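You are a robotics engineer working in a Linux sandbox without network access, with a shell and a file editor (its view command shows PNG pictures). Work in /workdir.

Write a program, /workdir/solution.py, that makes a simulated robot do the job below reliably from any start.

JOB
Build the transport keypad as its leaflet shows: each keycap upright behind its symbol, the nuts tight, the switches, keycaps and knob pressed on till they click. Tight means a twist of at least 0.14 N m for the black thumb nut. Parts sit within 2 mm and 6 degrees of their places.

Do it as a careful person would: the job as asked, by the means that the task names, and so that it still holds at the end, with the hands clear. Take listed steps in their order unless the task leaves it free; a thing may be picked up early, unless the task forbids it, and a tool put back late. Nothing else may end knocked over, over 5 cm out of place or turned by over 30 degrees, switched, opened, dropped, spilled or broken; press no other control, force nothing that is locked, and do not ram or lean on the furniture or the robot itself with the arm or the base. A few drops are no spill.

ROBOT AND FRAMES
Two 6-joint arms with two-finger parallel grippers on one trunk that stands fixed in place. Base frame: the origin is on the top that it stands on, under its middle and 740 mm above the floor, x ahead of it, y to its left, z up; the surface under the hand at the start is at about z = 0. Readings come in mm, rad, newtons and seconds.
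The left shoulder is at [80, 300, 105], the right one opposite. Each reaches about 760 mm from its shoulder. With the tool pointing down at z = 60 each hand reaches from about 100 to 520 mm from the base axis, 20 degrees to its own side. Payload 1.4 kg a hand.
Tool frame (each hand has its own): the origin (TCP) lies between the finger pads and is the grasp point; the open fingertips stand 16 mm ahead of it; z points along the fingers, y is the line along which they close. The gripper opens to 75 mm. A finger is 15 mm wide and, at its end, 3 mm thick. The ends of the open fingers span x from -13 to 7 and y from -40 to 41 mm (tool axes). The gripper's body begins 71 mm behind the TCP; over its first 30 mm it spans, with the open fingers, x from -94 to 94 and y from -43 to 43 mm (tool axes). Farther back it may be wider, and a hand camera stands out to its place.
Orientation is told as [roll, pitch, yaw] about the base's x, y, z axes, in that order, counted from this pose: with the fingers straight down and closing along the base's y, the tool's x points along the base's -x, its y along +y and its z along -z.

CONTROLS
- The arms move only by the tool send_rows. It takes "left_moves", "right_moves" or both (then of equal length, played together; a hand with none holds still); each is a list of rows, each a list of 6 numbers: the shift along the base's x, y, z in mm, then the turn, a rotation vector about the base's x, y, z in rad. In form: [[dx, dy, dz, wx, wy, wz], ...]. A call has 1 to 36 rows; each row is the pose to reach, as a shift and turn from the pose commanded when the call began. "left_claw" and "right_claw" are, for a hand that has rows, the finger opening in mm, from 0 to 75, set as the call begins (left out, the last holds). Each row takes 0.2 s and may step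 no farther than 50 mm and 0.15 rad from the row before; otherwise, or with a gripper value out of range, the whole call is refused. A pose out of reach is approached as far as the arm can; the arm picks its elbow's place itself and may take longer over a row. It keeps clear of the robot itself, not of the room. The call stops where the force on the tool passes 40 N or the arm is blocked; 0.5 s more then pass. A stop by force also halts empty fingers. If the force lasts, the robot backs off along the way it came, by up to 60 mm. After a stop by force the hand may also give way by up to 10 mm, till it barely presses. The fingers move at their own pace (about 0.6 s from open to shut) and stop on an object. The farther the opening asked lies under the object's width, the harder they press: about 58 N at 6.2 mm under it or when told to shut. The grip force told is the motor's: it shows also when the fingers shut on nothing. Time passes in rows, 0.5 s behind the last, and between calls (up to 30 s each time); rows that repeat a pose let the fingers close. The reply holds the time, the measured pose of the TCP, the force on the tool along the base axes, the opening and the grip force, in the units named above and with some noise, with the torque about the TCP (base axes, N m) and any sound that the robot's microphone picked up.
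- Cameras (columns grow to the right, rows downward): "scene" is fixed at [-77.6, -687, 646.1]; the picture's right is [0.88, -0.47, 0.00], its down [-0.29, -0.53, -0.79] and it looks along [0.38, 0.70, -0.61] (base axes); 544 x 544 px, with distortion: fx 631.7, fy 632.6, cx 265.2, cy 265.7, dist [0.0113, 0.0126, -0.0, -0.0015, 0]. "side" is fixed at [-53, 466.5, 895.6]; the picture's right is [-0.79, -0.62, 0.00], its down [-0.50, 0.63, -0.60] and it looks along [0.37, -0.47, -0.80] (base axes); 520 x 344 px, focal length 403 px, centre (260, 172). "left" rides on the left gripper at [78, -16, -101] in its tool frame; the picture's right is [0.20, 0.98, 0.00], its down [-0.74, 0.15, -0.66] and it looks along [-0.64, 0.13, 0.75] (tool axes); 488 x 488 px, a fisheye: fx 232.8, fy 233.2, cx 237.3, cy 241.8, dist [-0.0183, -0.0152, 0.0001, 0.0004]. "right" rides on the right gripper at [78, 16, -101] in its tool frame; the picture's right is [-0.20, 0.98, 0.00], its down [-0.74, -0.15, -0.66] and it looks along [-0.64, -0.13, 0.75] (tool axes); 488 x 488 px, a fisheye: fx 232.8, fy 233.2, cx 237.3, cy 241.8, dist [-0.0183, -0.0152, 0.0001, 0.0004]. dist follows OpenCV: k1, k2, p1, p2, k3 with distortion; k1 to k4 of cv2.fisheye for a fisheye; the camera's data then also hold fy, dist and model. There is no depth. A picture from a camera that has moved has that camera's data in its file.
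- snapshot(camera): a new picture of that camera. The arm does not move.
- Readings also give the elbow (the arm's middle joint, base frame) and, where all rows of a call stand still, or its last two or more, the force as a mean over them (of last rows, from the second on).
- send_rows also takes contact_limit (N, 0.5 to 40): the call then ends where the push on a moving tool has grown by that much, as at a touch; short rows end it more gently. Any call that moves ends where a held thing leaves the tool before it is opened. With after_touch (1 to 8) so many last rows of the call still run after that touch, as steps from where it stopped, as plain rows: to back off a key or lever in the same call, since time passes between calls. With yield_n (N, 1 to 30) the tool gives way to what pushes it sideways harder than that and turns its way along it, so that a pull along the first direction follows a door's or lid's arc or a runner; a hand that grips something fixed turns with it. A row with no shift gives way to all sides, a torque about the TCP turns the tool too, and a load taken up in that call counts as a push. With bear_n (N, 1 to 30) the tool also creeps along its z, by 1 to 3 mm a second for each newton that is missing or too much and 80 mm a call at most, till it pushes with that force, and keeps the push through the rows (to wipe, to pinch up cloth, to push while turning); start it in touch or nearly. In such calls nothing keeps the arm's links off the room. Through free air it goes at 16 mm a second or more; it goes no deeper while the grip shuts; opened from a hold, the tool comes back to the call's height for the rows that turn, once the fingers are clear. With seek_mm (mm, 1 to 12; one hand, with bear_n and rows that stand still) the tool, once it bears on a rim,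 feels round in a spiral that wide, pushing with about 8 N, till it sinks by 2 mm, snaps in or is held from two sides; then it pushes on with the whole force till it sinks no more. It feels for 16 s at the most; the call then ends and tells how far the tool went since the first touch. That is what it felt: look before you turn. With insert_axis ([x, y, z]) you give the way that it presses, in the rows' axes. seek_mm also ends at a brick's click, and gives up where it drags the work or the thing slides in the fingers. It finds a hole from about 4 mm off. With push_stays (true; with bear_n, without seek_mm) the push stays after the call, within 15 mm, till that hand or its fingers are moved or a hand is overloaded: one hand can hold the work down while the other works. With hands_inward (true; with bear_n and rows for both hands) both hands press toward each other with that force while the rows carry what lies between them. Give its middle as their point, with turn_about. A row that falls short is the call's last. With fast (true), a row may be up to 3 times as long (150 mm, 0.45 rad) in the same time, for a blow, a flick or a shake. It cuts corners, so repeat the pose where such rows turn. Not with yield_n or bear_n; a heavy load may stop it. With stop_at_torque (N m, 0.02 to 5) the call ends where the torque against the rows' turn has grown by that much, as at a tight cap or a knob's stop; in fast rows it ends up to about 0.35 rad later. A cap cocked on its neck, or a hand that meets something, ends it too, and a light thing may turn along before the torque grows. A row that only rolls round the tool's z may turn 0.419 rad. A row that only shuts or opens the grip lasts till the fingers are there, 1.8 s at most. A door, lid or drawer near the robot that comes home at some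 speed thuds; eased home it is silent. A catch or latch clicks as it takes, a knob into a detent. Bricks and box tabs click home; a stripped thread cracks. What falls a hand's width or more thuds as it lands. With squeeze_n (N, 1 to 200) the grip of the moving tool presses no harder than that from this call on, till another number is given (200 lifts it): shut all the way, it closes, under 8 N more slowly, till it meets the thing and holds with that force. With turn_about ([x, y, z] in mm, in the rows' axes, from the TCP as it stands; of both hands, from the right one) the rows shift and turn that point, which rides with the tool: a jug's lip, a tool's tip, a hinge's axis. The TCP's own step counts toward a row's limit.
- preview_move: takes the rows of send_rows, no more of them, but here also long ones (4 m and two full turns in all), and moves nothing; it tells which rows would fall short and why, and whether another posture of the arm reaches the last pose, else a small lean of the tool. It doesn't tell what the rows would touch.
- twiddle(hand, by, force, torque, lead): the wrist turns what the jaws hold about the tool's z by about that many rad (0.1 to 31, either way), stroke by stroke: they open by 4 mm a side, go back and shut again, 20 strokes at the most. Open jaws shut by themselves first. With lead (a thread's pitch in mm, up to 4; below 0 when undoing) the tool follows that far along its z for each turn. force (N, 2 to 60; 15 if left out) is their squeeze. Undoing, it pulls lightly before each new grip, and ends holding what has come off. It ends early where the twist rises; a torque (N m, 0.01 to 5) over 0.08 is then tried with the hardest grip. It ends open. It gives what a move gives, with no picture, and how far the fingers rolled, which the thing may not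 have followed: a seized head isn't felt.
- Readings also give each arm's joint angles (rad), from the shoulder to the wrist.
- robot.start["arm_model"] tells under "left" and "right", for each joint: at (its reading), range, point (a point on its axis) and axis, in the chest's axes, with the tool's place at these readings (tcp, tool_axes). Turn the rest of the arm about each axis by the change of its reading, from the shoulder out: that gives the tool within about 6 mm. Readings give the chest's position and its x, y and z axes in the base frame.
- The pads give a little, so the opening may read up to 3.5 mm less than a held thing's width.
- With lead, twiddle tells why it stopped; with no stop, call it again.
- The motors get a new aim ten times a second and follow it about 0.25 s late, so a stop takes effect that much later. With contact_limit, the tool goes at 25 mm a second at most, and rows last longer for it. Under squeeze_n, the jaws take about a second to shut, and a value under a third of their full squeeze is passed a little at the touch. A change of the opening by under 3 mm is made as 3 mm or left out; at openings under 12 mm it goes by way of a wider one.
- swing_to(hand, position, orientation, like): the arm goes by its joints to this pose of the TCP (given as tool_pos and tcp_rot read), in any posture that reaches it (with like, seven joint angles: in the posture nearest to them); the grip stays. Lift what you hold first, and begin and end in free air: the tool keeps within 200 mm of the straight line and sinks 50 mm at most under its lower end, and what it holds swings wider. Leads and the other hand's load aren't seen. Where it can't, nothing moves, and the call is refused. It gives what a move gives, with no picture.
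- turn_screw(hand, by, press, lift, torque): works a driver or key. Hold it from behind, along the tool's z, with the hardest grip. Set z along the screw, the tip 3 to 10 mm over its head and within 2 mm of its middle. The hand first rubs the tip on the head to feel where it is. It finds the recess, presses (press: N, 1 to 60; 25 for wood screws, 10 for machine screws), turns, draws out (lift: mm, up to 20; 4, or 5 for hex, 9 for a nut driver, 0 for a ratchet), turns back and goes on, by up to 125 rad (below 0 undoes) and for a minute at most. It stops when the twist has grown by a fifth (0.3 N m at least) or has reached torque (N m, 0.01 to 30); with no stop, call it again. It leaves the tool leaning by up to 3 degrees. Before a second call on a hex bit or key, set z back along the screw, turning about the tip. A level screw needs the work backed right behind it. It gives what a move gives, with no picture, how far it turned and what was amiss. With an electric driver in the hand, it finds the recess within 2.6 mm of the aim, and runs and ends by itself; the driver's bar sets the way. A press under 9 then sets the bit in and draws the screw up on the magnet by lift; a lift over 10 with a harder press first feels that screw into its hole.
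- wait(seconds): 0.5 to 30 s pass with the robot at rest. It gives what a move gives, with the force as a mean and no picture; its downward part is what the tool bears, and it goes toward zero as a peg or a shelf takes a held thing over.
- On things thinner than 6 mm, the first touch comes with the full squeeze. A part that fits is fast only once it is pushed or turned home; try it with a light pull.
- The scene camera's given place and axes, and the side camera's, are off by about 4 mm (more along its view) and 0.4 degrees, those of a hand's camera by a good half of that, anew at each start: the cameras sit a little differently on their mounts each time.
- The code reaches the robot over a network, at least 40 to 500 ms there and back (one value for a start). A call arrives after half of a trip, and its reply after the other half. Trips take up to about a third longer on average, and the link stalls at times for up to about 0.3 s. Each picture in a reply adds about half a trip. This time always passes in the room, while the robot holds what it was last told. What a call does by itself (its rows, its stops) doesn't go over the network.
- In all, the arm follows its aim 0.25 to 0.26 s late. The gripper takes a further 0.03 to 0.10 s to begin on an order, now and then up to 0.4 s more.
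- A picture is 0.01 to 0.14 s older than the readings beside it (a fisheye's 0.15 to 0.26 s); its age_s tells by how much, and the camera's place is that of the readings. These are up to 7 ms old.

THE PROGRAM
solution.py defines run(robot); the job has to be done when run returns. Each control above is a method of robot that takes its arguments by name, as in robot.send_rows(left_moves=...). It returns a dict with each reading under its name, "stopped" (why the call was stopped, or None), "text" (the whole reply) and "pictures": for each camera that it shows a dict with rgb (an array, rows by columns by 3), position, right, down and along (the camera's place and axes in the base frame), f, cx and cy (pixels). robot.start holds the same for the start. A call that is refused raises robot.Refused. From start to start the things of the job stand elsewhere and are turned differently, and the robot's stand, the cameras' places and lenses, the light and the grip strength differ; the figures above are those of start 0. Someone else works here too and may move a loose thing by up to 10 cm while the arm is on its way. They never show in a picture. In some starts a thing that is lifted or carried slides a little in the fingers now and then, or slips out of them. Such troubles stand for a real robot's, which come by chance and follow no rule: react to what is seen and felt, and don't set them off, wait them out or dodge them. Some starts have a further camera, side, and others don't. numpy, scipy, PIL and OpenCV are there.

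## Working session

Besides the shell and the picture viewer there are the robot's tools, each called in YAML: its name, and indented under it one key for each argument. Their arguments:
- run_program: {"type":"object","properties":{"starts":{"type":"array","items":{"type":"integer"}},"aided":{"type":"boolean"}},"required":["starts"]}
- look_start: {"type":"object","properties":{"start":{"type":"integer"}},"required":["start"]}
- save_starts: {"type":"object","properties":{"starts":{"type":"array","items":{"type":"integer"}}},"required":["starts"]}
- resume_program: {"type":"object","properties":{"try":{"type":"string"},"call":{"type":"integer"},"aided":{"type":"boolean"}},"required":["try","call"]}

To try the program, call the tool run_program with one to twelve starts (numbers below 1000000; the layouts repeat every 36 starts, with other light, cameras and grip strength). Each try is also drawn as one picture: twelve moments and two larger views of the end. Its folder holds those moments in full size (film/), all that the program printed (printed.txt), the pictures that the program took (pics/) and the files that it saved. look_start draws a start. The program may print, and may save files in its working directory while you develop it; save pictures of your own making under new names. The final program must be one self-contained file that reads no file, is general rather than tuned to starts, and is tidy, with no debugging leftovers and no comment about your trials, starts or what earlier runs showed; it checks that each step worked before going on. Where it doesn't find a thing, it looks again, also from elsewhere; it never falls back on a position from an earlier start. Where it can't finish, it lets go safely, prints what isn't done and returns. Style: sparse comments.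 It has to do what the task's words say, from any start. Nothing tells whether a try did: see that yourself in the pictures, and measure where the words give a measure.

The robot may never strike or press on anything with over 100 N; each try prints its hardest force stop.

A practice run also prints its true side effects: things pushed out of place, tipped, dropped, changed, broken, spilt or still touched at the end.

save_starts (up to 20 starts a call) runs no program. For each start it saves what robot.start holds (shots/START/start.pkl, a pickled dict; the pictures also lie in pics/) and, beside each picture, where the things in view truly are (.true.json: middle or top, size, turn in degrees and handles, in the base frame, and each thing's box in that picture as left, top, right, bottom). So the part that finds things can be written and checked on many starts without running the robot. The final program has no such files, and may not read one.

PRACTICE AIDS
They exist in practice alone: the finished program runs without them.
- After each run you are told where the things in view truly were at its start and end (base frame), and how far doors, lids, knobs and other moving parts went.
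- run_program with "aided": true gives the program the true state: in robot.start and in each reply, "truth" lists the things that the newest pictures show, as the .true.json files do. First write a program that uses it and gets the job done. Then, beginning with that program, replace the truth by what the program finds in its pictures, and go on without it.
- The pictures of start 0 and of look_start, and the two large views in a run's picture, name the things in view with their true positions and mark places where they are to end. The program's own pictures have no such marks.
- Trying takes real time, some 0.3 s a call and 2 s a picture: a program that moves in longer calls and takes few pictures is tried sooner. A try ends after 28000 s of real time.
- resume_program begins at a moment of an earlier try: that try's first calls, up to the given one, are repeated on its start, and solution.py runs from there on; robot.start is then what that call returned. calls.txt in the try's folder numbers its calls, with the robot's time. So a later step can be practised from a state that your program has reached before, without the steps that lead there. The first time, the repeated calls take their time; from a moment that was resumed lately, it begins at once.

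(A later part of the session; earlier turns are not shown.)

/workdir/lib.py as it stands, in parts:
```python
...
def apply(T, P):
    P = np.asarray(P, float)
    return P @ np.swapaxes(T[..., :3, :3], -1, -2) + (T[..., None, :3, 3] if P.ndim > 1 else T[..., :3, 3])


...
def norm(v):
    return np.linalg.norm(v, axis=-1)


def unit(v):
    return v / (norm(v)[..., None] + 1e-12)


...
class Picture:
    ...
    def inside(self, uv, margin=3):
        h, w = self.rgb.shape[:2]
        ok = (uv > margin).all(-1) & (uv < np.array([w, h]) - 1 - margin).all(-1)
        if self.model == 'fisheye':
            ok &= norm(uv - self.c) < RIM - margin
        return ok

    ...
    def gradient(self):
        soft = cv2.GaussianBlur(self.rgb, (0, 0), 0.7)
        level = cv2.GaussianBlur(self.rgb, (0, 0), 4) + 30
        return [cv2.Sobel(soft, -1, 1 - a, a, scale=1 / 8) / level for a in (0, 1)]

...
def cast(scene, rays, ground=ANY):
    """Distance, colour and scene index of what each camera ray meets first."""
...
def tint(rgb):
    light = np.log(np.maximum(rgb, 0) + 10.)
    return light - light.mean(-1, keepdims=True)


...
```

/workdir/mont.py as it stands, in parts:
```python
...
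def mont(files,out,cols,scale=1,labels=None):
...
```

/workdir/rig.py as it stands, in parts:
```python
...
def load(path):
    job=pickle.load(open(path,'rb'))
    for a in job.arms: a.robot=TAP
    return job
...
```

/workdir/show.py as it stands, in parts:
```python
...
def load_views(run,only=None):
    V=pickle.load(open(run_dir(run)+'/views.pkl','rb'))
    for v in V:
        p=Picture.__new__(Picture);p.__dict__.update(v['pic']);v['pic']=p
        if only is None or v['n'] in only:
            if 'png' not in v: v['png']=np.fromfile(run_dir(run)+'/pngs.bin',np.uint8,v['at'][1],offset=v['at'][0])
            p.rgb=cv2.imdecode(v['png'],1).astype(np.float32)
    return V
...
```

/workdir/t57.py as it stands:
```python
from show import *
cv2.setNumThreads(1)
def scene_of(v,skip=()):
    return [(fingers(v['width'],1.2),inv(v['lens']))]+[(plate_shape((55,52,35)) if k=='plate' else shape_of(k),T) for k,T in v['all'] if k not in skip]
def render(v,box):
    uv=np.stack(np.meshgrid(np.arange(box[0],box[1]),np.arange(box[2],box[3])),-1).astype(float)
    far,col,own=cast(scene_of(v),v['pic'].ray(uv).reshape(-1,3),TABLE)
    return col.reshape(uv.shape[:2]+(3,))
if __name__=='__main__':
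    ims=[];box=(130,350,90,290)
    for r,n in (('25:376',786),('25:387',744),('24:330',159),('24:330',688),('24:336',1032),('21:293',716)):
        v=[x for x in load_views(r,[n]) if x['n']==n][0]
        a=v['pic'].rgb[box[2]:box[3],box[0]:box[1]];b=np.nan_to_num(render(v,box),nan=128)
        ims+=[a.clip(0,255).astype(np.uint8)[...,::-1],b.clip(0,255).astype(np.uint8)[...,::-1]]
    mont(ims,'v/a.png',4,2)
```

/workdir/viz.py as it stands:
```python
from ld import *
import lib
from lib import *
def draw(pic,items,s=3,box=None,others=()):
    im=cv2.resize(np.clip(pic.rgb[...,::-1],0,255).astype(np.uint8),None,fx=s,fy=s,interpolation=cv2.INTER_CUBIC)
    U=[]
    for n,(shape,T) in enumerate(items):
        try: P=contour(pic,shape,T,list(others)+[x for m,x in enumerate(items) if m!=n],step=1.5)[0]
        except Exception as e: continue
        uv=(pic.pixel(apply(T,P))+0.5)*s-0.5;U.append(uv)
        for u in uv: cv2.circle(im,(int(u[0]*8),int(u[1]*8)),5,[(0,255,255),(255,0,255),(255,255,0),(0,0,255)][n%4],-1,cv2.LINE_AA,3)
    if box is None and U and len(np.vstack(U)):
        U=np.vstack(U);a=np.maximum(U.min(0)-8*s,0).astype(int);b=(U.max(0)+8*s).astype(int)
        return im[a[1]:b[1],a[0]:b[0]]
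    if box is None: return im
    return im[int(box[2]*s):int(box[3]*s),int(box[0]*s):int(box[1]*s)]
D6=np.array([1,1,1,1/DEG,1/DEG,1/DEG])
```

```bash
cd /workdir && sed -n '/^\[158 /,/^\[203 /p;/^\[280 /,/^\[340 /p' runs/027_start22/out.txt | grep -v '\] [lr] [0-9]\|route' | sed 's/np.float64//g' | cut -c1-130 | head -90
```

```text
[158 t266] # snatch nut 21.10 [ 0.38 -0.22 -0.18  0.2   0.01  0.59]
[161 t276]   fit base 0.73 70 s7 [ 1.85  1.11 -0.43  0.08  0.02  0.32] sd [0.67 0.87 0.89] 0.07s
[171 t285] == find nut cpu46
[173 t287]   fit board 0.67 59 s2 [-0.03 -0.55  0.35 -0.1   0.1   0.19] sd [0.59 0.84 0.85] 0.03s
[173 t287]   fit plate 0.97 248 s2 [ 0.25 -0.23 -0.34  0.3  -0.08  0.13] sd [0.33 0.39 0.52] 0.02s
[173 t287] # spot [118. 162.   0.] 0.12 (array([21., 21., 12.]), array([32, 30, 28])) -1.50
[173 t287]   fit nut 0.83 34 s0 [ 0.07  0.37  1.38  0.03 -0.07 -0.89] sd [10.16 10.15  0.45] 0.02s
[173 t287] == fit_on nut cpu47
[173 t287] == pick left nut ((15), (0)) cpu47
[175 t290]   fit base 0.68 54 s1 [-0.03  0.6  -0.58  0.09  0.04  0.02] sd [0.49 0.75 0.76] 0.11s
[175 t290] # spot [118. 160.   0.] 0.09 (array([21., 21., 12.]), array([32, 30, 28])) -0.03
[175 t290] # unlike nut [0.14]
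[175 t290]   fit nut 0.77 34 s7 [ 1.05  0.09 -0.32 -0.13  0.86  0.56] sd [0.42 0.46 0.46] 0.01s
[177 t291]   fit base 0.56 48 s33 [ 0.38  2.04 -2.24  0.12  0.34  0.3 ] sd [0.39 0.59 0.68] 0.11s
[177 t291]   fit base 0.69 62 s5 [ 0.32  4.9  -0.   -0.   -0.01 -0.14] sd [2.04 2.09 0.68] 0.12s
[177 t291]   fit nut 0.76 36 s3 [ 0.43 -0.27 -0.37  0.18  0.72  0.31] sd [0.32 0.39 0.46] 0.01s
[183 t298] # grip nut 0.40 [-0.1   0.17 -0.25 -0.18 -0.14 -0.01]
[185 t302]   fit base 0.87 134 s24 [-0.84 -4.06  0.26 -0.29  0.05  0.16] sd [0.78 0.95 0.67] 0.08s
[185 t302]   fit plate 0.93 118 s5 [ 0.52 -0.45  0.26  0.02  0.03  0.12] sd [0.34 0.26 0.4 ] 0.02s
[185 t302]   fit nut 0.75 23 s0 [-0.49 -0.5  -0.68 -0.04 -0.34  0.05] sd [0.36 0.36 0.48] 0.02s
[187 t304]   fit base 0.89 132 s4 [-0.71 -0.7   0.06 -0.04  0.04 -0.08] sd [0.5  0.48 0.33] 0.09s
[187 t304]   fit plate 0.93 127 s3 [ 0.36 -0.34 -0.    0.05  0.02  0.03] sd [0.28 0.19 0.28] 0.03s
[187 t304]   fit nut 0.75 23 s0 [-0.38 -0.51 -0.95 -0.17 -0.21 -0.  ] sd [0.28 0.3  0.48] 0.02s
[196 t312] # lowered nut 8.95 [-1.66  0.34] [0. 0.] False
[196 t312] # in nut 0 [-1.68 -0.34 -8.94  0.04 -0.84 -0.02]
[200 t316]   fit base 0.81 130 s1 [-0.73  0.47 -0.1  -0.04  0.15  0.12] sd [0.6  0.68 0.52] 0.10s
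[200 t316]   fit plate 0.93 126 s0 [ 0.32 -0.14 -0.13 -0.    0.02  0.06] sd [0.29 0.19 0.33] 0.02s
[200 t316]   fit nut 0.07 2 s0 [-0.16 -0.21  0.73  0.16 -0.13  0.04] sd [0.3  0.3  1.53] 0.01s
[200 t316]   fit nut 0.06 2 s0 [-0.14 -0.17  1.08  0.13 -0.12  0.04] sd [0.3  0.3  1.83] 0.01s
[200 t316]   fit nut 0.06 2 s1 [ 0.08  0.01  4.56  0.17  0.09 -0.03] sd [0.3  0.3  4.28] 0.01s
[200 t316] # seated nut False [0.   0.   8.95 0.   0.   0.  ]
[200 t316] !! the nut is not on its seat; trying again
[201 t317] == find nut cpu48
[203 t319]   fit board 0.96 107 s5 [ 1.3  -0.25  0.12 -0.04 -0.12  0.16] sd [0.53 0.64 0.57] 0.05s
[280 t479] # snatch nut 20.80 [-1.05  0.92  0.52 -0.04  0.03  0.22]
[283 t483]   fit base 0.59 70 s38 [-0.95  2.76 -2.33  0.42  0.36 -0.02] sd [0.64 0.58 0.67] 0.08s
[283 t483]   fit base 0.64 76 s6 [-0.98  4.18 -1.03  0.11 -0.16  0.89] sd [2.1  2.08 0.67] 0.15s
[292 t492] == find nut cpu92
[294 t494]   fit board 0.52 50 s12 [-0.25  1.6  -0.39  0.16  0.15  0.67] sd [0.78 0.77 0.65] 0.05s
[294 t494]   fit plate 0.34 116 s98 [ 1.32 -2.04  1.02 -0.05  0.03  1.08] sd [0.47 0.4  0.62] 0.04s
[294 t494]   fit plate 0.38 130 s119 [ 1.38 -2.75  1.18 -0.07 -0.01  0.92] sd [0.49 0.42 0.63] 0.03s
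[294 t494]   fit plate 0.88 301 s168 [ 1.26 -7.    1.09  0.18 -0.43 -1.23] sd [0.71 0.67 0.68] 0.05s
[294 t494] # spot [361.  84.   0.] 0.19 (array([21., 21., 12.]), array([32, 30, 28])) 0.08
[294 t494]   fit nut 0.92 38 s0 [-0.3   0.69  2.8   0.06 -0.01  2.03] sd [10.15 10.12  0.58] 0.02s
[294 t494] == fit_on nut cpu93
[294 t494] == pick left nut ((17), (0)) cpu93
[296 t498]   fit base 0.70 82 s5 [ 0.25 -0.26 -0.59  0.01 -0.4  -0.31] sd [0.62 0.6  0.65] 0.11s
[296 t498] # spot [360.  81.   0.] 0.16 (array([21., 21., 12.]), array([32, 30, 28])) 4.25
[296 t498] # unlike nut [0.09]
[296 t498]   fit nut 0.87 38 s4 [-0.09  1.8   1.67 -0.59  0.17  0.97] sd [0.48 0.47 0.52] 0.05s
[298 t500]   fit base 0.67 77 s0 [-0.08 -0.11  0.23 -0.01 -0.02 -0.07] sd [0.44 0.41 0.49] 0.09s
[298 t500]   fit nut 0.83 39 s1 [ 0.17  1.69  2.77 -0.07  0.22 -0.3 ] sd [0.3  0.37 0.48] 0.02s
[304 t507] # grip nut 0.10 [0.13 0.   0.85 0.16 0.01 0.11]
[306 t510]   fit base 0.28 58 s20 [ 0.89 -2.75  0.09 -0.15 -0.06 -0.51] sd [0.73 0.78 0.62] 0.09s
[306 t510]   fit base 0.28 83 s108 [-5.46 -3.33  6.5  -0.83  0.62 -2.27] sd [2.13 2.15 0.62] 0.15s
[306 t510]   fit base 0.28 82 s79 [-8.18 -3.66  5.65 -0.86  0.33 -2.12] sd [8.03 8.04 0.62] 0.15s
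[306 t510]   fit plate 0.87 316 s118 [ 1.19 -6.75  0.68  0.05 -0.2  -1.12] sd [0.72 0.76 0.65] 0.03s
[306 t510]   fit plate 0.87 315 s114 [ 1.2  -6.75  0.68  0.06 -0.2  -1.12] sd [0.73 0.77 0.65] 0.03s
[306 t510]   fit plate 0.87 315 s74 [ 1.21 -6.74  0.7   0.15 -0.21 -1.12] sd [0.9  0.93 0.7 ] 0.03s
[306 t510]   fit nut 0.86 25 s6 [ 0.04  1.74  4.1   0.4   0.46 -0.02] sd [0.22 0.45 0.48] 0.02s
[306 t510] !! the base is not where it was; trying again
[307 t511] == set_down left [360.6   81.11  -0.01   0.     0.     2.64] cpu94
[309 t514]   fit rack 0.00 0 s0 [ 0.  0. -0.  0. -0. -0.] sd [1.2  0.71 1.13] 0.01s
[309 t514]   fit rack 0.00 0 s0 [ 0.  0. -0.  0. -0. -0.] sd [2.33 2.12 1.13] 0.01s
[309 t514]   fit rack 0.00 0 s0 [ 0.  0. -0.  0. -0. -0.] sd [8.09 8.03 1.13] 0.01s
[309 t514]   fit nut 0.85 25 s3 [ 0.19  2.1   3.36  0.1   0.56 -0.03] sd [0.17 0.32 0.4 ] 0.02s
[319 t522]   fit rack 0.00 0 s0 [-0.  0.  0. -0.  0.  0.] sd [1.2  0.74 1.13] 0.01s
[319 t522]   fit rack 0.00 0 s0 [-0.  0.  0. -0.  0.  0.] sd [2.33 2.13 1.13] 0.01s
[319 t522]   fit rack 0.00 0 s0 [-0.  0.  0. -0.  0.  0.] sd [8.09 8.03 1.13] 0.01s
[319 t522]   fit nut 0.88 39 s0 [-0.41  1.07  0.64 -0.11  0.11  0.64] sd [3.75 3.69 0.64] 0.03s
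[319 t522] == find base cpu94
[321 t525]   fit base 0.72 231 s4 [-21.68   0.1   -2.26  -0.4   -0.15   0.93] sd [10.13 10.11  8.02] 0.26s
[321 t525] # spot [361.  82.  -0.] 0.20 (array([21., 21., 12.]), array([32, 30, 28])) 2.41
[321 t525] # unlike nut [0.07]
[321 t525]   fit nut 0.95 31 s1 [-1.93  0.76  3.52 -0.06  0.13  0.15] sd [0.65 0.81 0.78] 0.01s
[321 t525] == fit_on nut cpu96
[321 t525] == pick left nut ((17), (0)) cpu96
[323 t530]   fit base 0.63 78 s32 [-1.24  3.16 -1.82 -0.06  0.35 -0.28] sd [0.66 0.63 0.72] 0.12s
[323 t530]   fit base 0.66 80 s5 [-0.13  4.92 -0.17 -0.01  0.07  0.24] sd [2.11 2.1  0.72] 0.24s
[323 t530] # spot [361.  82.  -0.] 0.15 (array([21., 21., 12.]), array([32, 30, 28])) 2.98
[323 t530] # unlike nut [0.11]
[323 t530]   fit nut 0.88 38 s9 [-0.22  0.39  3.79  0.71 -0.24 -0.13] sd [0.54 0.58 0.6 ] 0.02s
[325 t532]   fit base 0.70 84 s6 [-0.1   0.77 -0.24 -0.07  0.07  0.04] sd [0.83 0.58 0.58] 0.08s
[325 t532]   fit nut 0.82 37 s2 [ 0.37  0.88  1.09 -0.39  0.77 -0.47] sd [0.27 0.39 0.56] 0.02s
[333 t540] # grip nut 0.10 [-0.59 -0.43 -0.65  0.16 -0.14 -0.05]
[335 t543]   fit base 0.28 63 s11 [ 0.66 -2.43 -0.02 -0.28  0.15 -0.42] sd [0.84 0.88 0.66] 0.08s
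[335 t543]   fit base 0.49 122 s16 [ 0.89 -7.11  1.19 -0.64 -0.25 -0.03] sd [2.17 2.18 0.66] 0.19s
[335 t543]   fit base 0.49 122 s6 [ 0.91 -7.11  1.22 -0.57 -0.29 -0.02] sd [8.04 8.05 0.66] 0.17s
[335 t543]   fit plate 0.88 321 s86 [ 0.49 -6.66 -0.01  0.61 -0.03 -0.81] sd [0.84 0.84 0.69] 0.03s
[335 t543]   fit plate 0.88 321 s83 [ 0.49 -6.66 -0.01  0.61 -0.03 -0.81] sd [0.85 0.85 0.69] 0.03s
```

```bash
cd /workdir && python3 show.py -s 27:22 175 177 283 306 323 335; sed -n '/^\[336 /,/^\[375 /p' runs/027_start22/out.txt | grep -v '\] [lr] [0-9]\|route\|rack' | sed 's/np.float64//g' | cut -c1-130 | head -30; grep -h 'END base' runs/027_start22/out.txt
```

```text
[336 t545] == set_down left [360.78  81.64  -0.     0.     0.     2.8 ] cpu97
[338 t547]   fit nut 0.80 25 s1 [ 0.14  1.39  2.22 -0.34  0.54  0.  ] sd [0.16 0.32 0.4 ] 0.02s
[348 t556]   fit nut 0.86 37 s0 [-0.28  1.27  1.35 -0.05  0.07  0.24] sd [3.68 3.64 0.67] 0.02s
[348 t556] == find base cpu98
[350 t559]   fit base 0.58 220 s0 [ 4.34 -0.39 -2.66  0.82  0.19  1.01] sd [10.11 10.1   8.02] 0.17s
[350 t559] # spot [361.  82.  -0.] 0.20 (array([21., 21., 12.]), array([32, 30, 28])) 4.03
[350 t559] # unlike nut [0.07]
[350 t559]   fit nut 0.96 33 s1 [-1.72  0.68  3.78 -0.07  0.1   0.32] sd [0.64 0.79 0.78] 0.01s
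[350 t559] == fit_on nut cpu99
[350 t559] == pick left nut ((17), (0)) cpu99
[352 t563]   fit base 0.27 62 s17 [ 0.89 -2.38 -0.87  0.05  0.09 -0.62] sd [0.67 0.62 0.71] 0.09s
[352 t563]   fit base 0.37 90 s10 [ 1.13 -5.86 -1.    0.09  0.06  0.98] sd [2.11 2.1  0.71] 0.18s
[352 t563]   fit base 0.37 90 s1 [ 0.98 -6.13 -0.69  0.08  0.12  1.03] sd [8.03 8.02 0.71] 0.18s
[352 t563] # spot [361.  82.  -0.] 0.15 (array([21., 21., 12.]), array([32, 30, 28])) 1.99
[352 t563] # unlike nut [0.11]
[352 t563]   fit nut 0.87 38 s1 [ 0.55  1.02  2.17  0.13  0.41 -0.06] sd [0.54 0.59 0.63] 0.02s
[354 t566]   fit base 0.31 72 s19 [ 1.19 -2.19 -0.27  0.17  0.12 -0.9 ] sd [0.59 0.55 0.7 ] 0.08s
[354 t566]   fit base 0.38 94 s8 [ 1.21 -5.47 -0.46  0.08 -0.05  0.86] sd [2.09 2.07 0.7 ] 0.15s
[354 t566]   fit base 0.39 95 s0 [ 1.26 -5.67 -0.33  0.04  0.01  0.94] sd [8.02 8.02 0.7 ] 0.16s
[354 t566]   fit nut 0.82 37 s0 [ 0.12  0.57  1.1   0.02  0.23 -0.36] sd [0.28 0.41 0.59] 0.01s
[367 t580] # grip nut 0.10 [ 0.98 -1.49  1.95  0.28  0.14 -0.01]
[369 t584]   fit base 0.56 128 s0 [-0.11  0.12  0.22 -0.19 -0.16 -0.21] sd [0.77 0.84 0.76] 0.09s
[369 t584]   fit plate 0.88 112 s14 [-1.47  0.09 -0.28 -0.06 -0.18 -0.12] sd [0.34 0.25 0.42] 0.04s
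[369 t584]   fit nut 0.89 26 s1 [ 0.14  1.9   2.95 -0.1   0.34  0.06] sd [0.21 0.45 0.48] 0.03s
[4504 t4503] END base [246.4   32.14  -0.16   0.11   0.18 159.89] False
```

View /workdir/v/a.png

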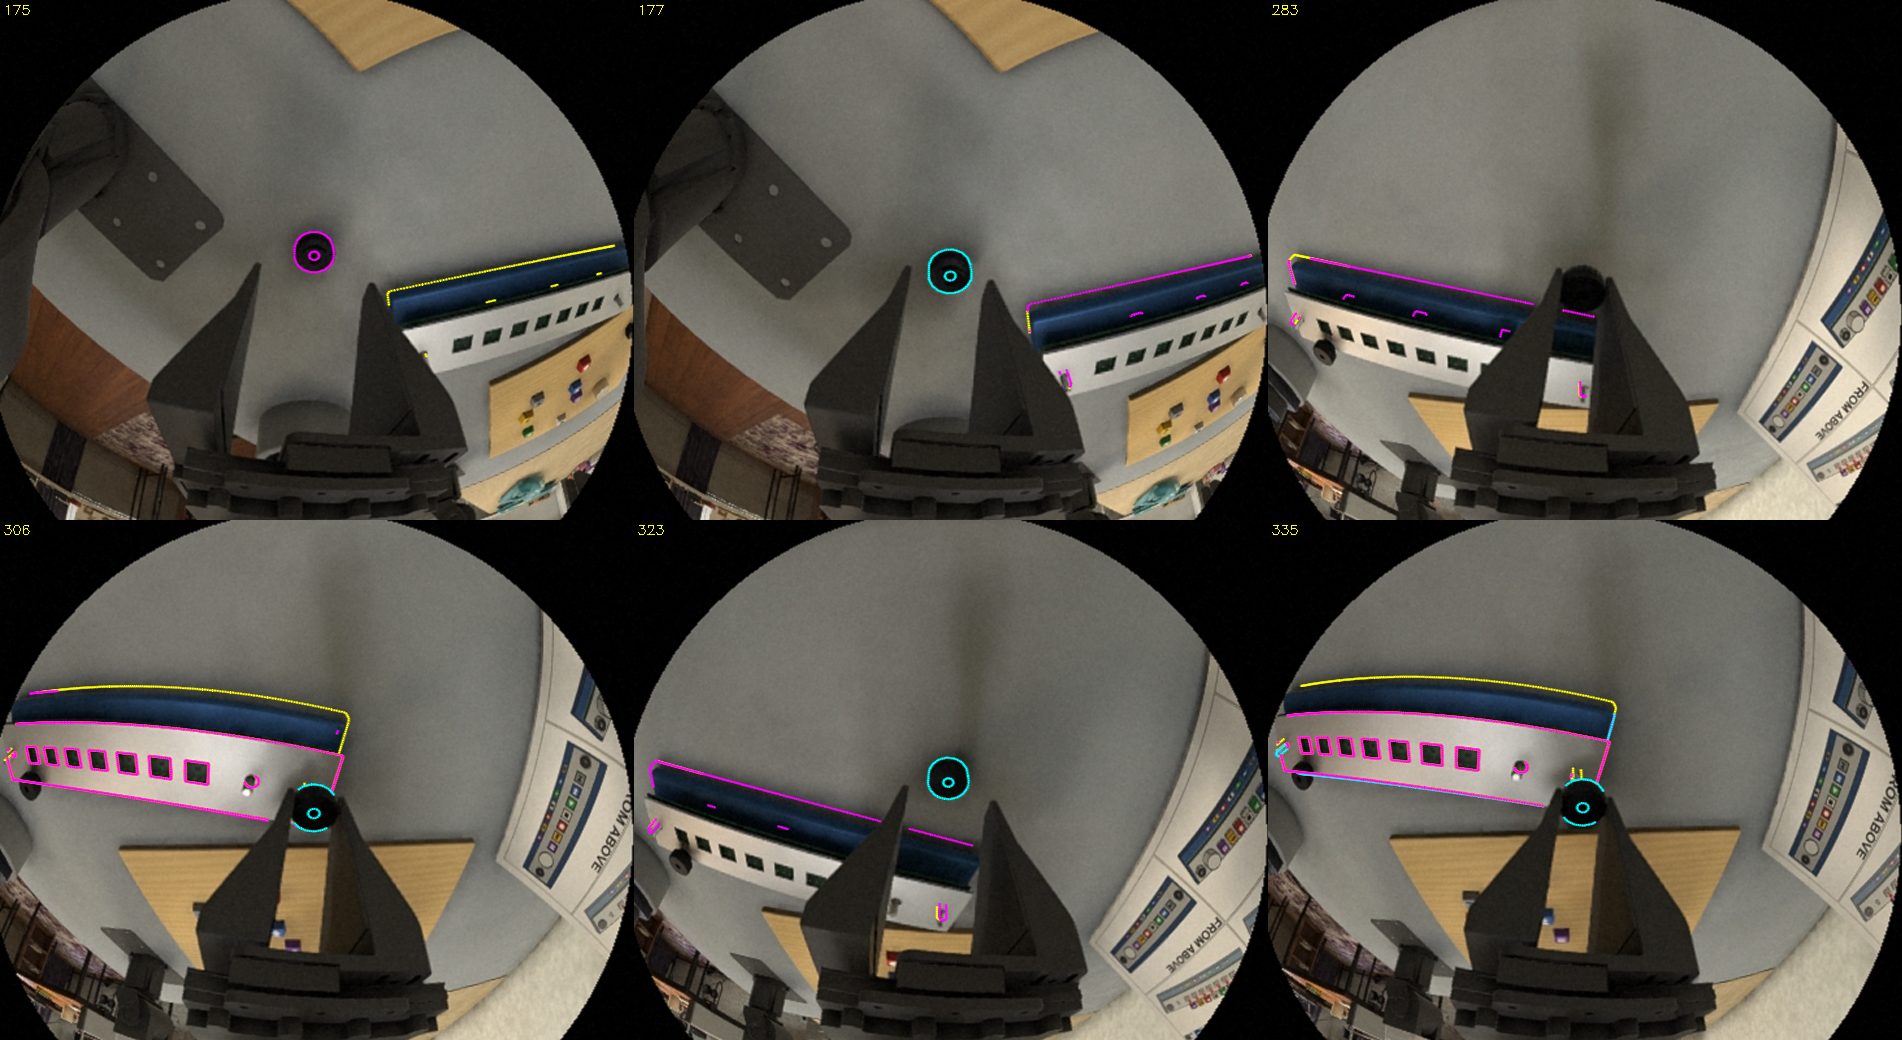

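```bash
cd /workdir && sed -n '/^\[384 /,/^\[412 /p;/^\[1403 /,/^\[1409 /p' runs/027_start19/out.txt | grep 'spot\|fit nut\|fit knob\|grip\|== ' | sed 's/np.float64//g; s/array//g' | cut -c1-120 | head -30;  sed -n '/^\[1873 /,/^\[1877 /p' runs/027_start29/out.txt | grep 'spot\|fit knob' | sed 's/np.float64//g; s/array//g' | cut -c1-120; grep -h 'END base\|END knob' runs/027_start{19,29}/out.txt; python3 - <<'EOF'
from show import *
ims=[];lab=[]
for r,ns in (('27:22',(173,175,177,294,296,298)),('27:19',(399,401,403,1397,1405,1409)),('27:29',(1867,1875,1877,896,898,900))):
    V=load_views(r,[]);have=[v['n'] for v in V];ns=[min(have,key=lambda h:abs(h-n)) for n in ns]
    for v in load_views(r,ns):
        if v['n'] in ns:
            im=v['pic'].rgb[160:290,180:310] if v['n']<800 else v['pic'].rgb[60:320,115:375]
            ims.append(cv2.resize((255*(im/255)**.6).astype(np.uint8)[...,::-1],(310,310),interpolation=cv2.INTER_CUBIC));lab.append(f"{r} {v['n']}")
mont(ims,'v/a.png',6,labels=lab)
EOF
```

```text
[397 t696] == find nut cpu64
[399 t698] # spot [158. -24.   0.] 0.12 (([21., 21., 12.]), ([32, 30, 28])) 1.81
[399 t698]   fit nut 0.82 33 s0 [-0.29 -0.18  1.32 -0.08  0.01  1.31] sd [10.14 10.14  0.41] 0.02s
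[399 t698] == fit_on nut cpu65
[399 t698] == pick left nut ((16), (0)) cpu65
[402 t708] # spot [160. -22.   0.] 0.09 (([21., 21., 12.]), ([32, 30, 28])) -3.57
[402 t708]   fit nut 0.76 33 s25 [ 0.96  2.38  0.17 -1.13  0.84  0.42] sd [0.45 0.48 0.39] 0.02s
[402 t708]   fit nut 0.80 35 s2 [ 1.    2.18 -1.26  0.12  0.11 -1.02] sd [2.05 2.06 0.39] 0.02s
[404 t710]   fit nut 0.78 34 s1 [-0.32 -0.91 -2.06 -0.06 -0.06  0.52] sd [0.3  0.38 0.36] 0.01s
[408 t716] # grip nut 0.20 [ 0.2   0.03  1.3  -0.05  0.3   0.24]
[410 t720]   fit nut 0.73 21 s2 [-0.35 -0.89 -2.51 -0.2  -0.28  0.02] sd [0.3  0.42 0.49] 0.02s
[1403 t2356] == find knob cpu272
[1405 t2360] # spot [ 207. -108.    0.] -0.22 None 15.37
[1405 t2360] # spot [281.  56.   0.] -0.55 None 33.06
[1405 t2360] # spot [235.  86.   0.] -0.06 (([21., 21., 12.]), ([32, 30, 28])) 0.40
[1407 t2364] # spot [270.  63.   0.] -0.52 None 59.15
[1875 t3115] # spot [197. -82.   0.] -0.22 None 21.33
[1875 t3115] # spot [ 91. 194.   0.] -0.13 (([16., 31., 31.]), ([nan, nan, nan])) 92.30
[1875 t3115]   fit knob 0.33 7 s3 [16.92 -0.81  1.21  0.01  0.13  0.56] sd [10.08 10.09  0.53] 0.02s
[1875 t3115]   fit knob 0.33 7 s3 [17.   -0.82  1.17  0.01  0.12  0.58] sd [10.27 10.28  0.53] 0.02s
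[1875 t3115]   fit knob 0.34 7 s2 [17.8  -0.92  0.61  0.01  0.08  1.29] sd [12.87 12.87  0.53] 0.02s
[1875 t3115] # spot [171. 118.   0.] -0.15 (([31., 31., 16.]), ([nan, nan, nan])) 0.60
[1875 t3115]   fit knob 0.70 8 s4 [-15.29 -13.44  -0.04   0.    -0.01  -0.17] sd [10.06 10.06  0.33] 0.03s
[1875 t3115]   fit knob 0.70 8 s3 [-15.34 -13.42  -0.04   0.    -0.01  -0.18] sd [10.26 10.26  0.33] 0.03s
[1875 t3115]   fit knob 0.72 9 s2 [-15.24 -13.45  -0.01  -0.    -0.     0.66] sd [12.85 12.85  0.33] 0.03s
[1417 t2383] END base [249.65  26.45   0.01   0.02   0.01 149.35] False
[1417 t2383] END knob [ -1.49  34.85   0.     0.     0.   -22.  ] True
[1885 t3137] END base [234.87  30.46   0.    -0.     0.02 150.05] False
[1885 t3137] END knob [178.9  106.01  -0.    -0.     0.    71.2 ] True
```

View /workdir/v/a.png

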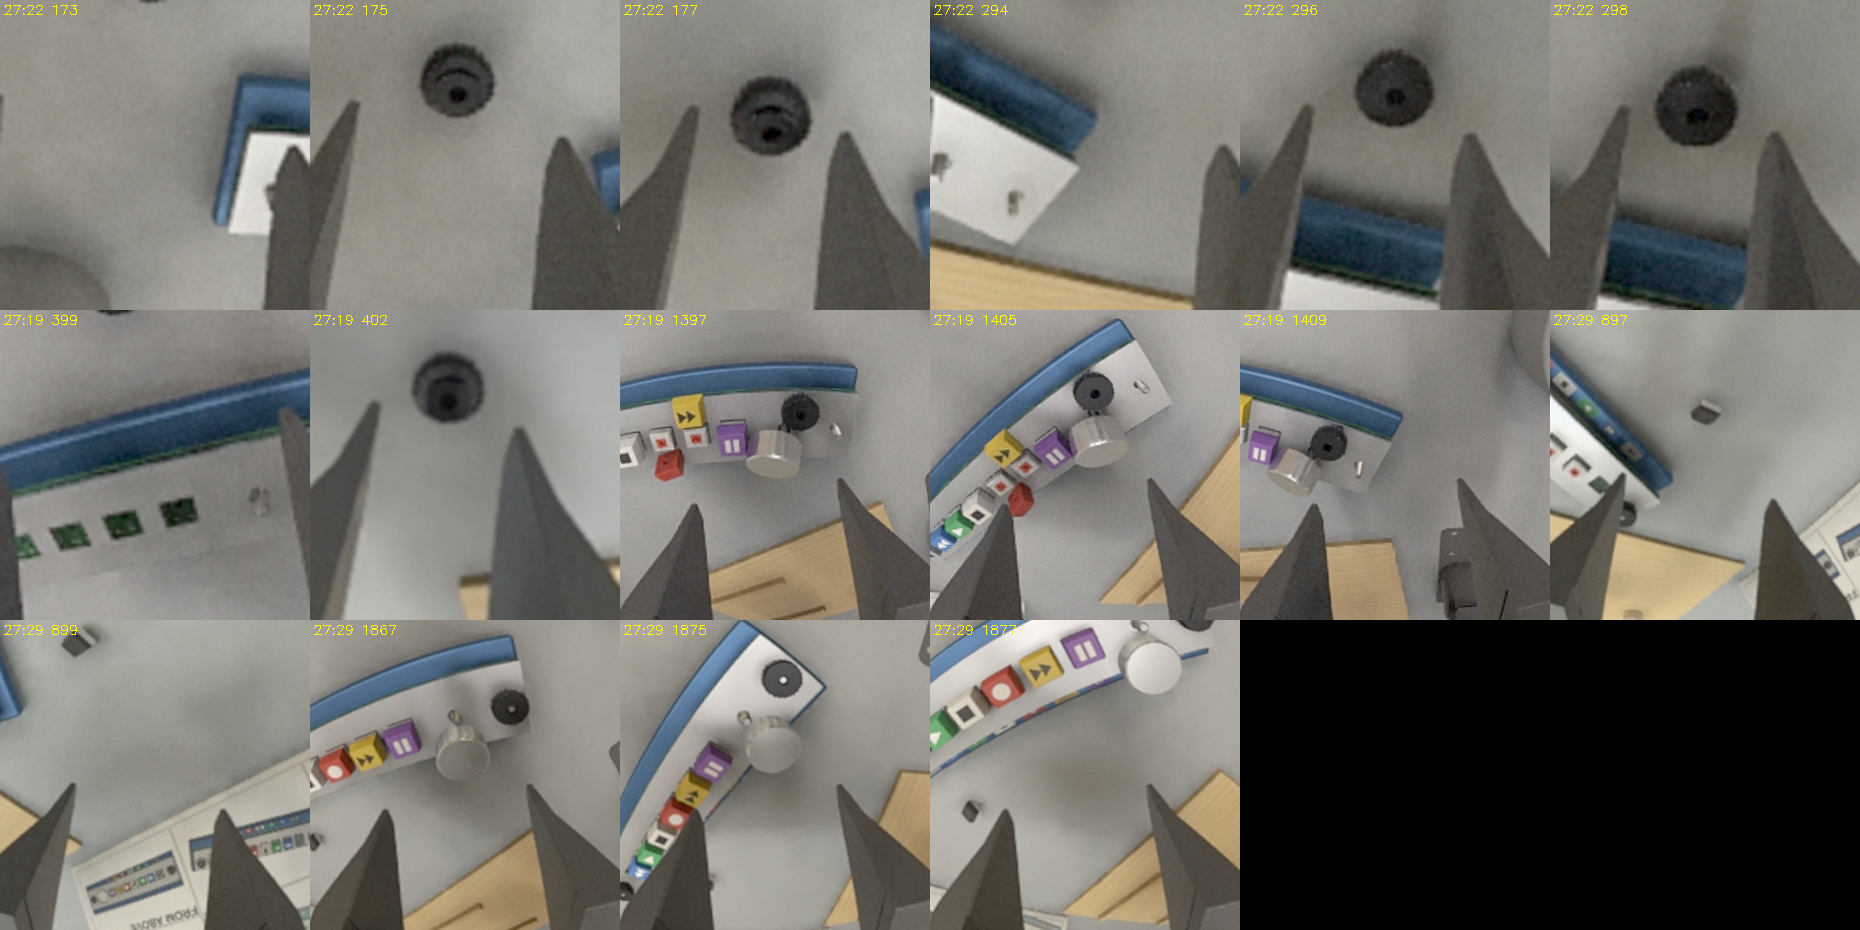

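```bash
cd /workdir && cat > t58.py <<'EOF'
from t57 import *
def cases():
    try: return pickle.load(open('t58.pkl','rb'))
    except Exception: pass
    out=[]
    for r in ('27:19','27:29','27:22'):
        V=load_views(r,[]);C=[v['case'] for v in V if 'case' in v][:2 if r=='27:22' else 99]
        for c in C:
            vs=[v for v in load_views(r,c['ns']) if v['n'] in c['ns']]
            for v in vs:
                v.pop('png',0);uv=np.stack(np.meshgrid(np.arange(0,488.),np.arange(0,360.)),-1)
                far,col,own=cast(scene_of(v),v['pic'].ray(uv).reshape(-1,3),TABLE)
                v['far'],v['col'],v['own']=far.reshape(360,488).astype('f4'),col.reshape(360,488,3).astype('f2'),own.reshape(360,488).astype('i1');v['pic'].rgb=v['pic'].rgb.astype('u1')
            out.append(dict(c,run=r,views=vs))
    pickle.dump(out,open('t58.pkl','wb'));return out
if __name__=='__main__':
    for i,c in enumerate(cases()): print(i,c['run'],c['kind'],c['ns'],c['centre'],c['last'].round())
EOF
time python3 t58.py | cut -c1-120
```

```text
0 27:19 nut [145, 147, 149] [388.93 -42.33   6.5 ] [367. -31.  48.]
1 27:19 nut [372, 374, 376] [116.84  94.58   6.5 ] [130.  79.  51.]
2 27:19 switch [589, 591, 593] [251.5   36.15  35.5 ] [251.  36.  47.]
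3 27:19 switch [662, 664, 666] [284.41   9.27  35.5 ] [283.   9.  47.]
4 27:19 switch [844, 846, 848] [244.86  33.42  35.5 ] [244.  34.  50.]
5 27:19 red [911, 913, 915] None [247.  33.  50.]
6 27:19 blue [1038, 1040, 1042] [305.7   -6.23  41.5 ] [306.  -8.  51.]
7 27:19 grey [1105, 1107, 1109] [335.85 -11.75  37.5 ] [332. -21.  51.]
8 27:19 green [1181, 1183, 1185] [375.31 108.05   8.5 ] [299.   4.  52.]
9 27:19 yellow [1328, 1330, 1332] None [218.  23.  48.]
10 27:19 knob [1397, 1399, 1401] None [192.  61.  46.]
11 27:29 nut [141, 143, 145] [347.66 -14.35  39.5 ] [337. -24.  52.]
12 27:29 nut [345, 347, 349] [132.76  76.2   38.5 ] [135.  85.  47.]
13 27:29 switch [595, 597, 599] [231.93  32.44  33.5 ] [234.  34.  49.]
14 27:29 switch [660, 662, 664] [217.99  46.6   35.5 ] [218.  47.  49.]
15 27:29 switch [794, 796, 798] [286.2    2.34  35.5 ] [289.  -1.  48.]
16 27:29 switch [869, 871, 873] [377.61  42.38   7.  ] [296.   1.  47.]
17 27:29 grey [962, 964, 966] [311.36  -9.87  33.5 ] [313.  -8.  49.]
18 27:29 green [1486, 1488, 1490] [277.6   26.79  36.5 ] [264.  22.  54.]
19 27:29 yellow [1632, 1634, 1636] None [201.  20.  47.]
20 27:29 blue [1756, 1758, 1760] [315.65 -13.29  33.5 ] [296.  -1.  49.]
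21 27:29 knob [1867, 1869, 1871] None [175.  85.  43.]
22 27:22 nut [145, 147, 149] [ 75.56 111.97   6.5 ] [130.  92.  50.]
23 27:22 nut [266, 268, 270] [346.39   9.49  34.5 ] [346.  10.  55.]
real	0m29.213s
user	0m54.488s
sys	0m1.951s
```

```bash
cd /workdir && cat > t59.py <<'EOF'
from t58 import *
def residual(v):
    seen=v['pic'].rgb[:360].astype('f4');col=v['col'].astype('f4');ok=(col[...,0]>=0)&v['pic'].inside(np.stack(np.meshgrid(np.arange(0,488.),np.arange(0,360.)),-1))
    meant=np.where(ok[...,None],col,seen)
    r=np.log((cv2.GaussianBlur(seen,(0,0),.8)+20)/(cv2.GaussianBlur(meant,(0,0),1.2)+20))
    key=np.where(ok,np.round(tint(meant)*8)@(1,30,0)+1000*np.round(np.log(meant.mean(-1)+20)),-1)
    for k in np.unique(key): r[key==k]-=np.median(r[key==k],0)
    r[~ok]=0
    lum=r.mean(-1);chroma=r-lum[...,None]
    back=(cv2.medianBlur((128+60*r).clip(0,255).astype('u1'),51)-128.)/60
    d=r-back;lum=d.mean(-1)
    e=np.hypot(norm(d-lum[...,None])/.15,lum/.4)
    e=ndimage.grey_opening(e,3)
    return np.clip(e-.4,0,1),ok
if __name__=='__main__':
    C=cases();ims=[];lab=[]
    for i in map(int,sys.argv[1:]):
        c=C[i]
        for v in c['views']:
            e,ok=residual(v);b=np.s_[70:290,130:350]
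            ims+=[v['pic'].rgb[b][...,::-1],np.dstack([(255*e*ok+60*~ok)[b].astype('u1')]*3)];lab+=[f"{i} {c['kind']}",'']
    mont(ims,'v/a.png',6,1.3,lab)
EOF
python3 t59.py 2 7 10 11 13 17
```

```text
(no output)
```

View /workdir/v/a.png

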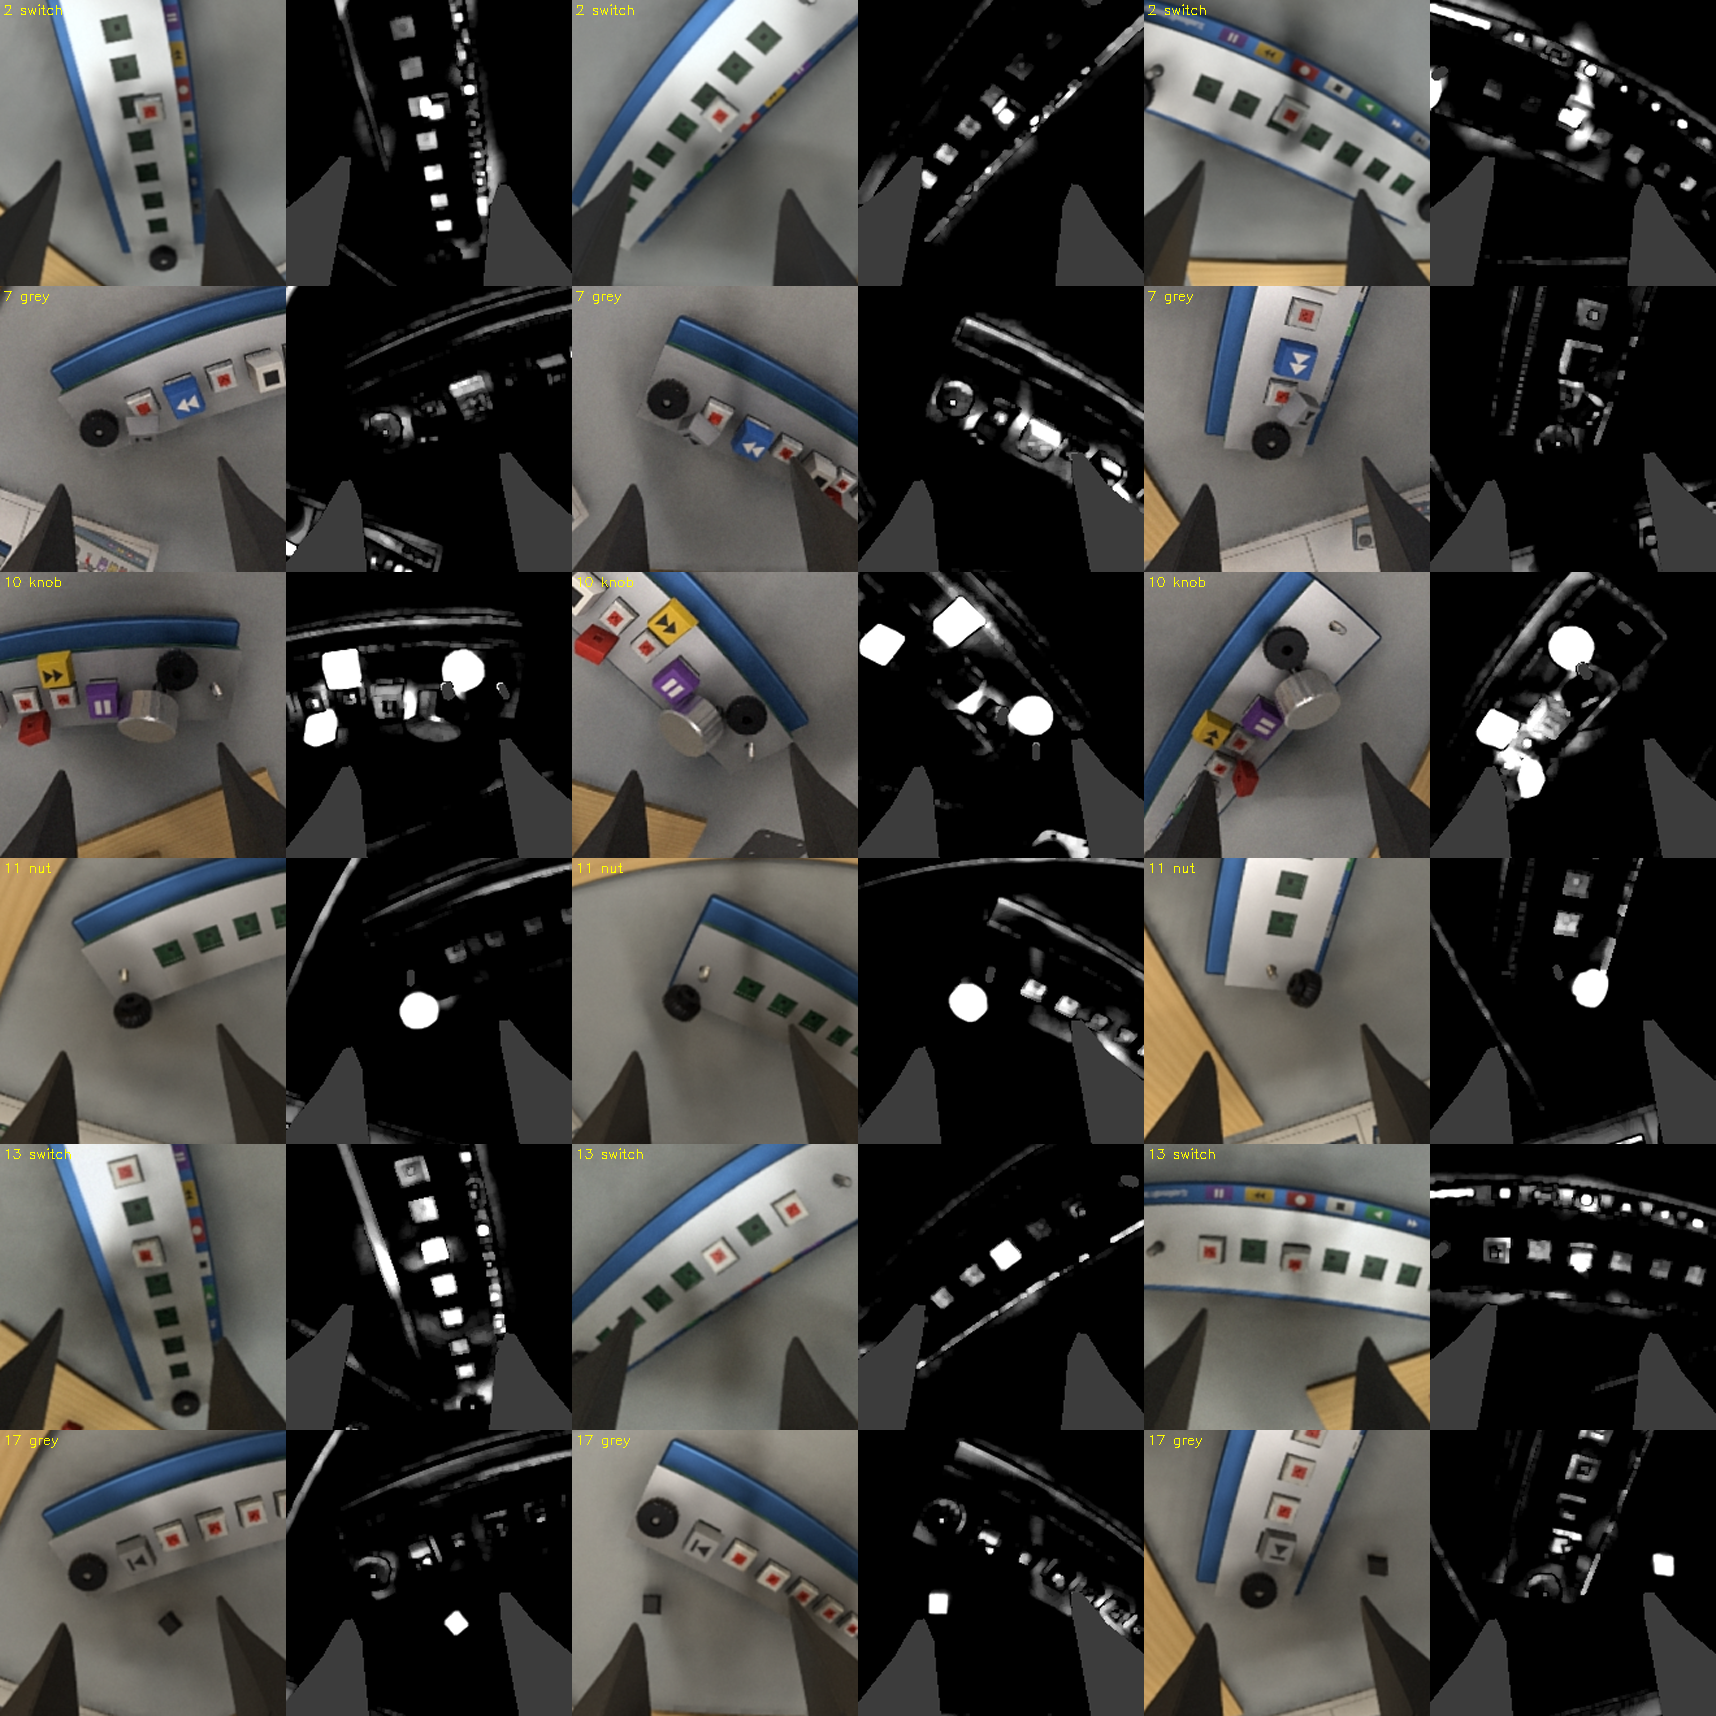

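```bash
cd /workdir && cat > t59.py <<'EOF'
from t58 import *
G=lambda a,s:cv2.GaussianBlur(a.astype('f4'),(0,0),s)
UV=np.stack(np.meshgrid(np.arange(0,488.),np.arange(0,360.)),-1)
def residual(v,g0=.012,g1=.035):
    seen=v['pic'].rgb[:360].astype('f4');col=v['col'].astype('f4');ok=(col[...,0]>=0)&v['pic'].inside(UV)
    B=[T for k,T in v['all'] if k=='base'][0]
    Q=apply(inv(B),v['pic'].ray(UV)*np.minimum(v['far'],999)[...,None])
    ok&=~((abs(Q[...,2]-13)<1)&(abs(Q[...,1]+31)<6)&(abs(Q[...,0])<130))
    meant=np.log(np.where(ok[...,None],col,seen)+20);light=np.log(G(seen,.8)+20)
    r=light-G(meant,1)
    key=np.where(ok,np.round(meant*4)@(1,30,900),-1)
    for k in np.unique(key): r[key==k]-=np.median(r[key==k],0)
    lum=r.mean(-1)
    e=np.clip(np.maximum(norm(r-lum[...,None])/.12-1,abs(lum)/.3-1.7),0,1)*ok
    e=ndimage.grey_opening(e,3)
    plain=ndimage.minimum_filter(key,7)==ndimage.maximum_filter(key,7)
    g=np.stack(np.gradient(light.mean(-1)),-1);m=norm(g)
    g=unit(g)*(np.clip((m-g0)/(g1-g0),0,1)*plain*ok)[...,None]
    return e,g,ok
def blob(e,g,s):
    a,b,c=G(g[...,0]**2,s),G(g[...,1]**2,s),G(g[...,0]*g[...,1],s)
    return G(e,s),(a+b)/2-np.hypot((a-b)/2,c)
if __name__=='__main__':
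    C=cases();ims=[];lab=[]
    for i in map(int,sys.argv[1:]):
        c=C[i]
        for v in c['views']:
            e,g,ok=residual(v);b=np.s_[70:290,130:350];E,S=blob(e,g,7)
            ims+=[v['pic'].rgb[b][...,::-1],(255*np.dstack([norm(g),S*8,e])+40*~ok[...,None]).clip(0,255)[b].astype('u1')];lab+=[f"{i} {c['kind']}",'']
    mont(ims,'v/a.png',6,1.3,lab)
EOF
python3 t59.py 2 7 10 21 13 17
```

```text
(no output)
```

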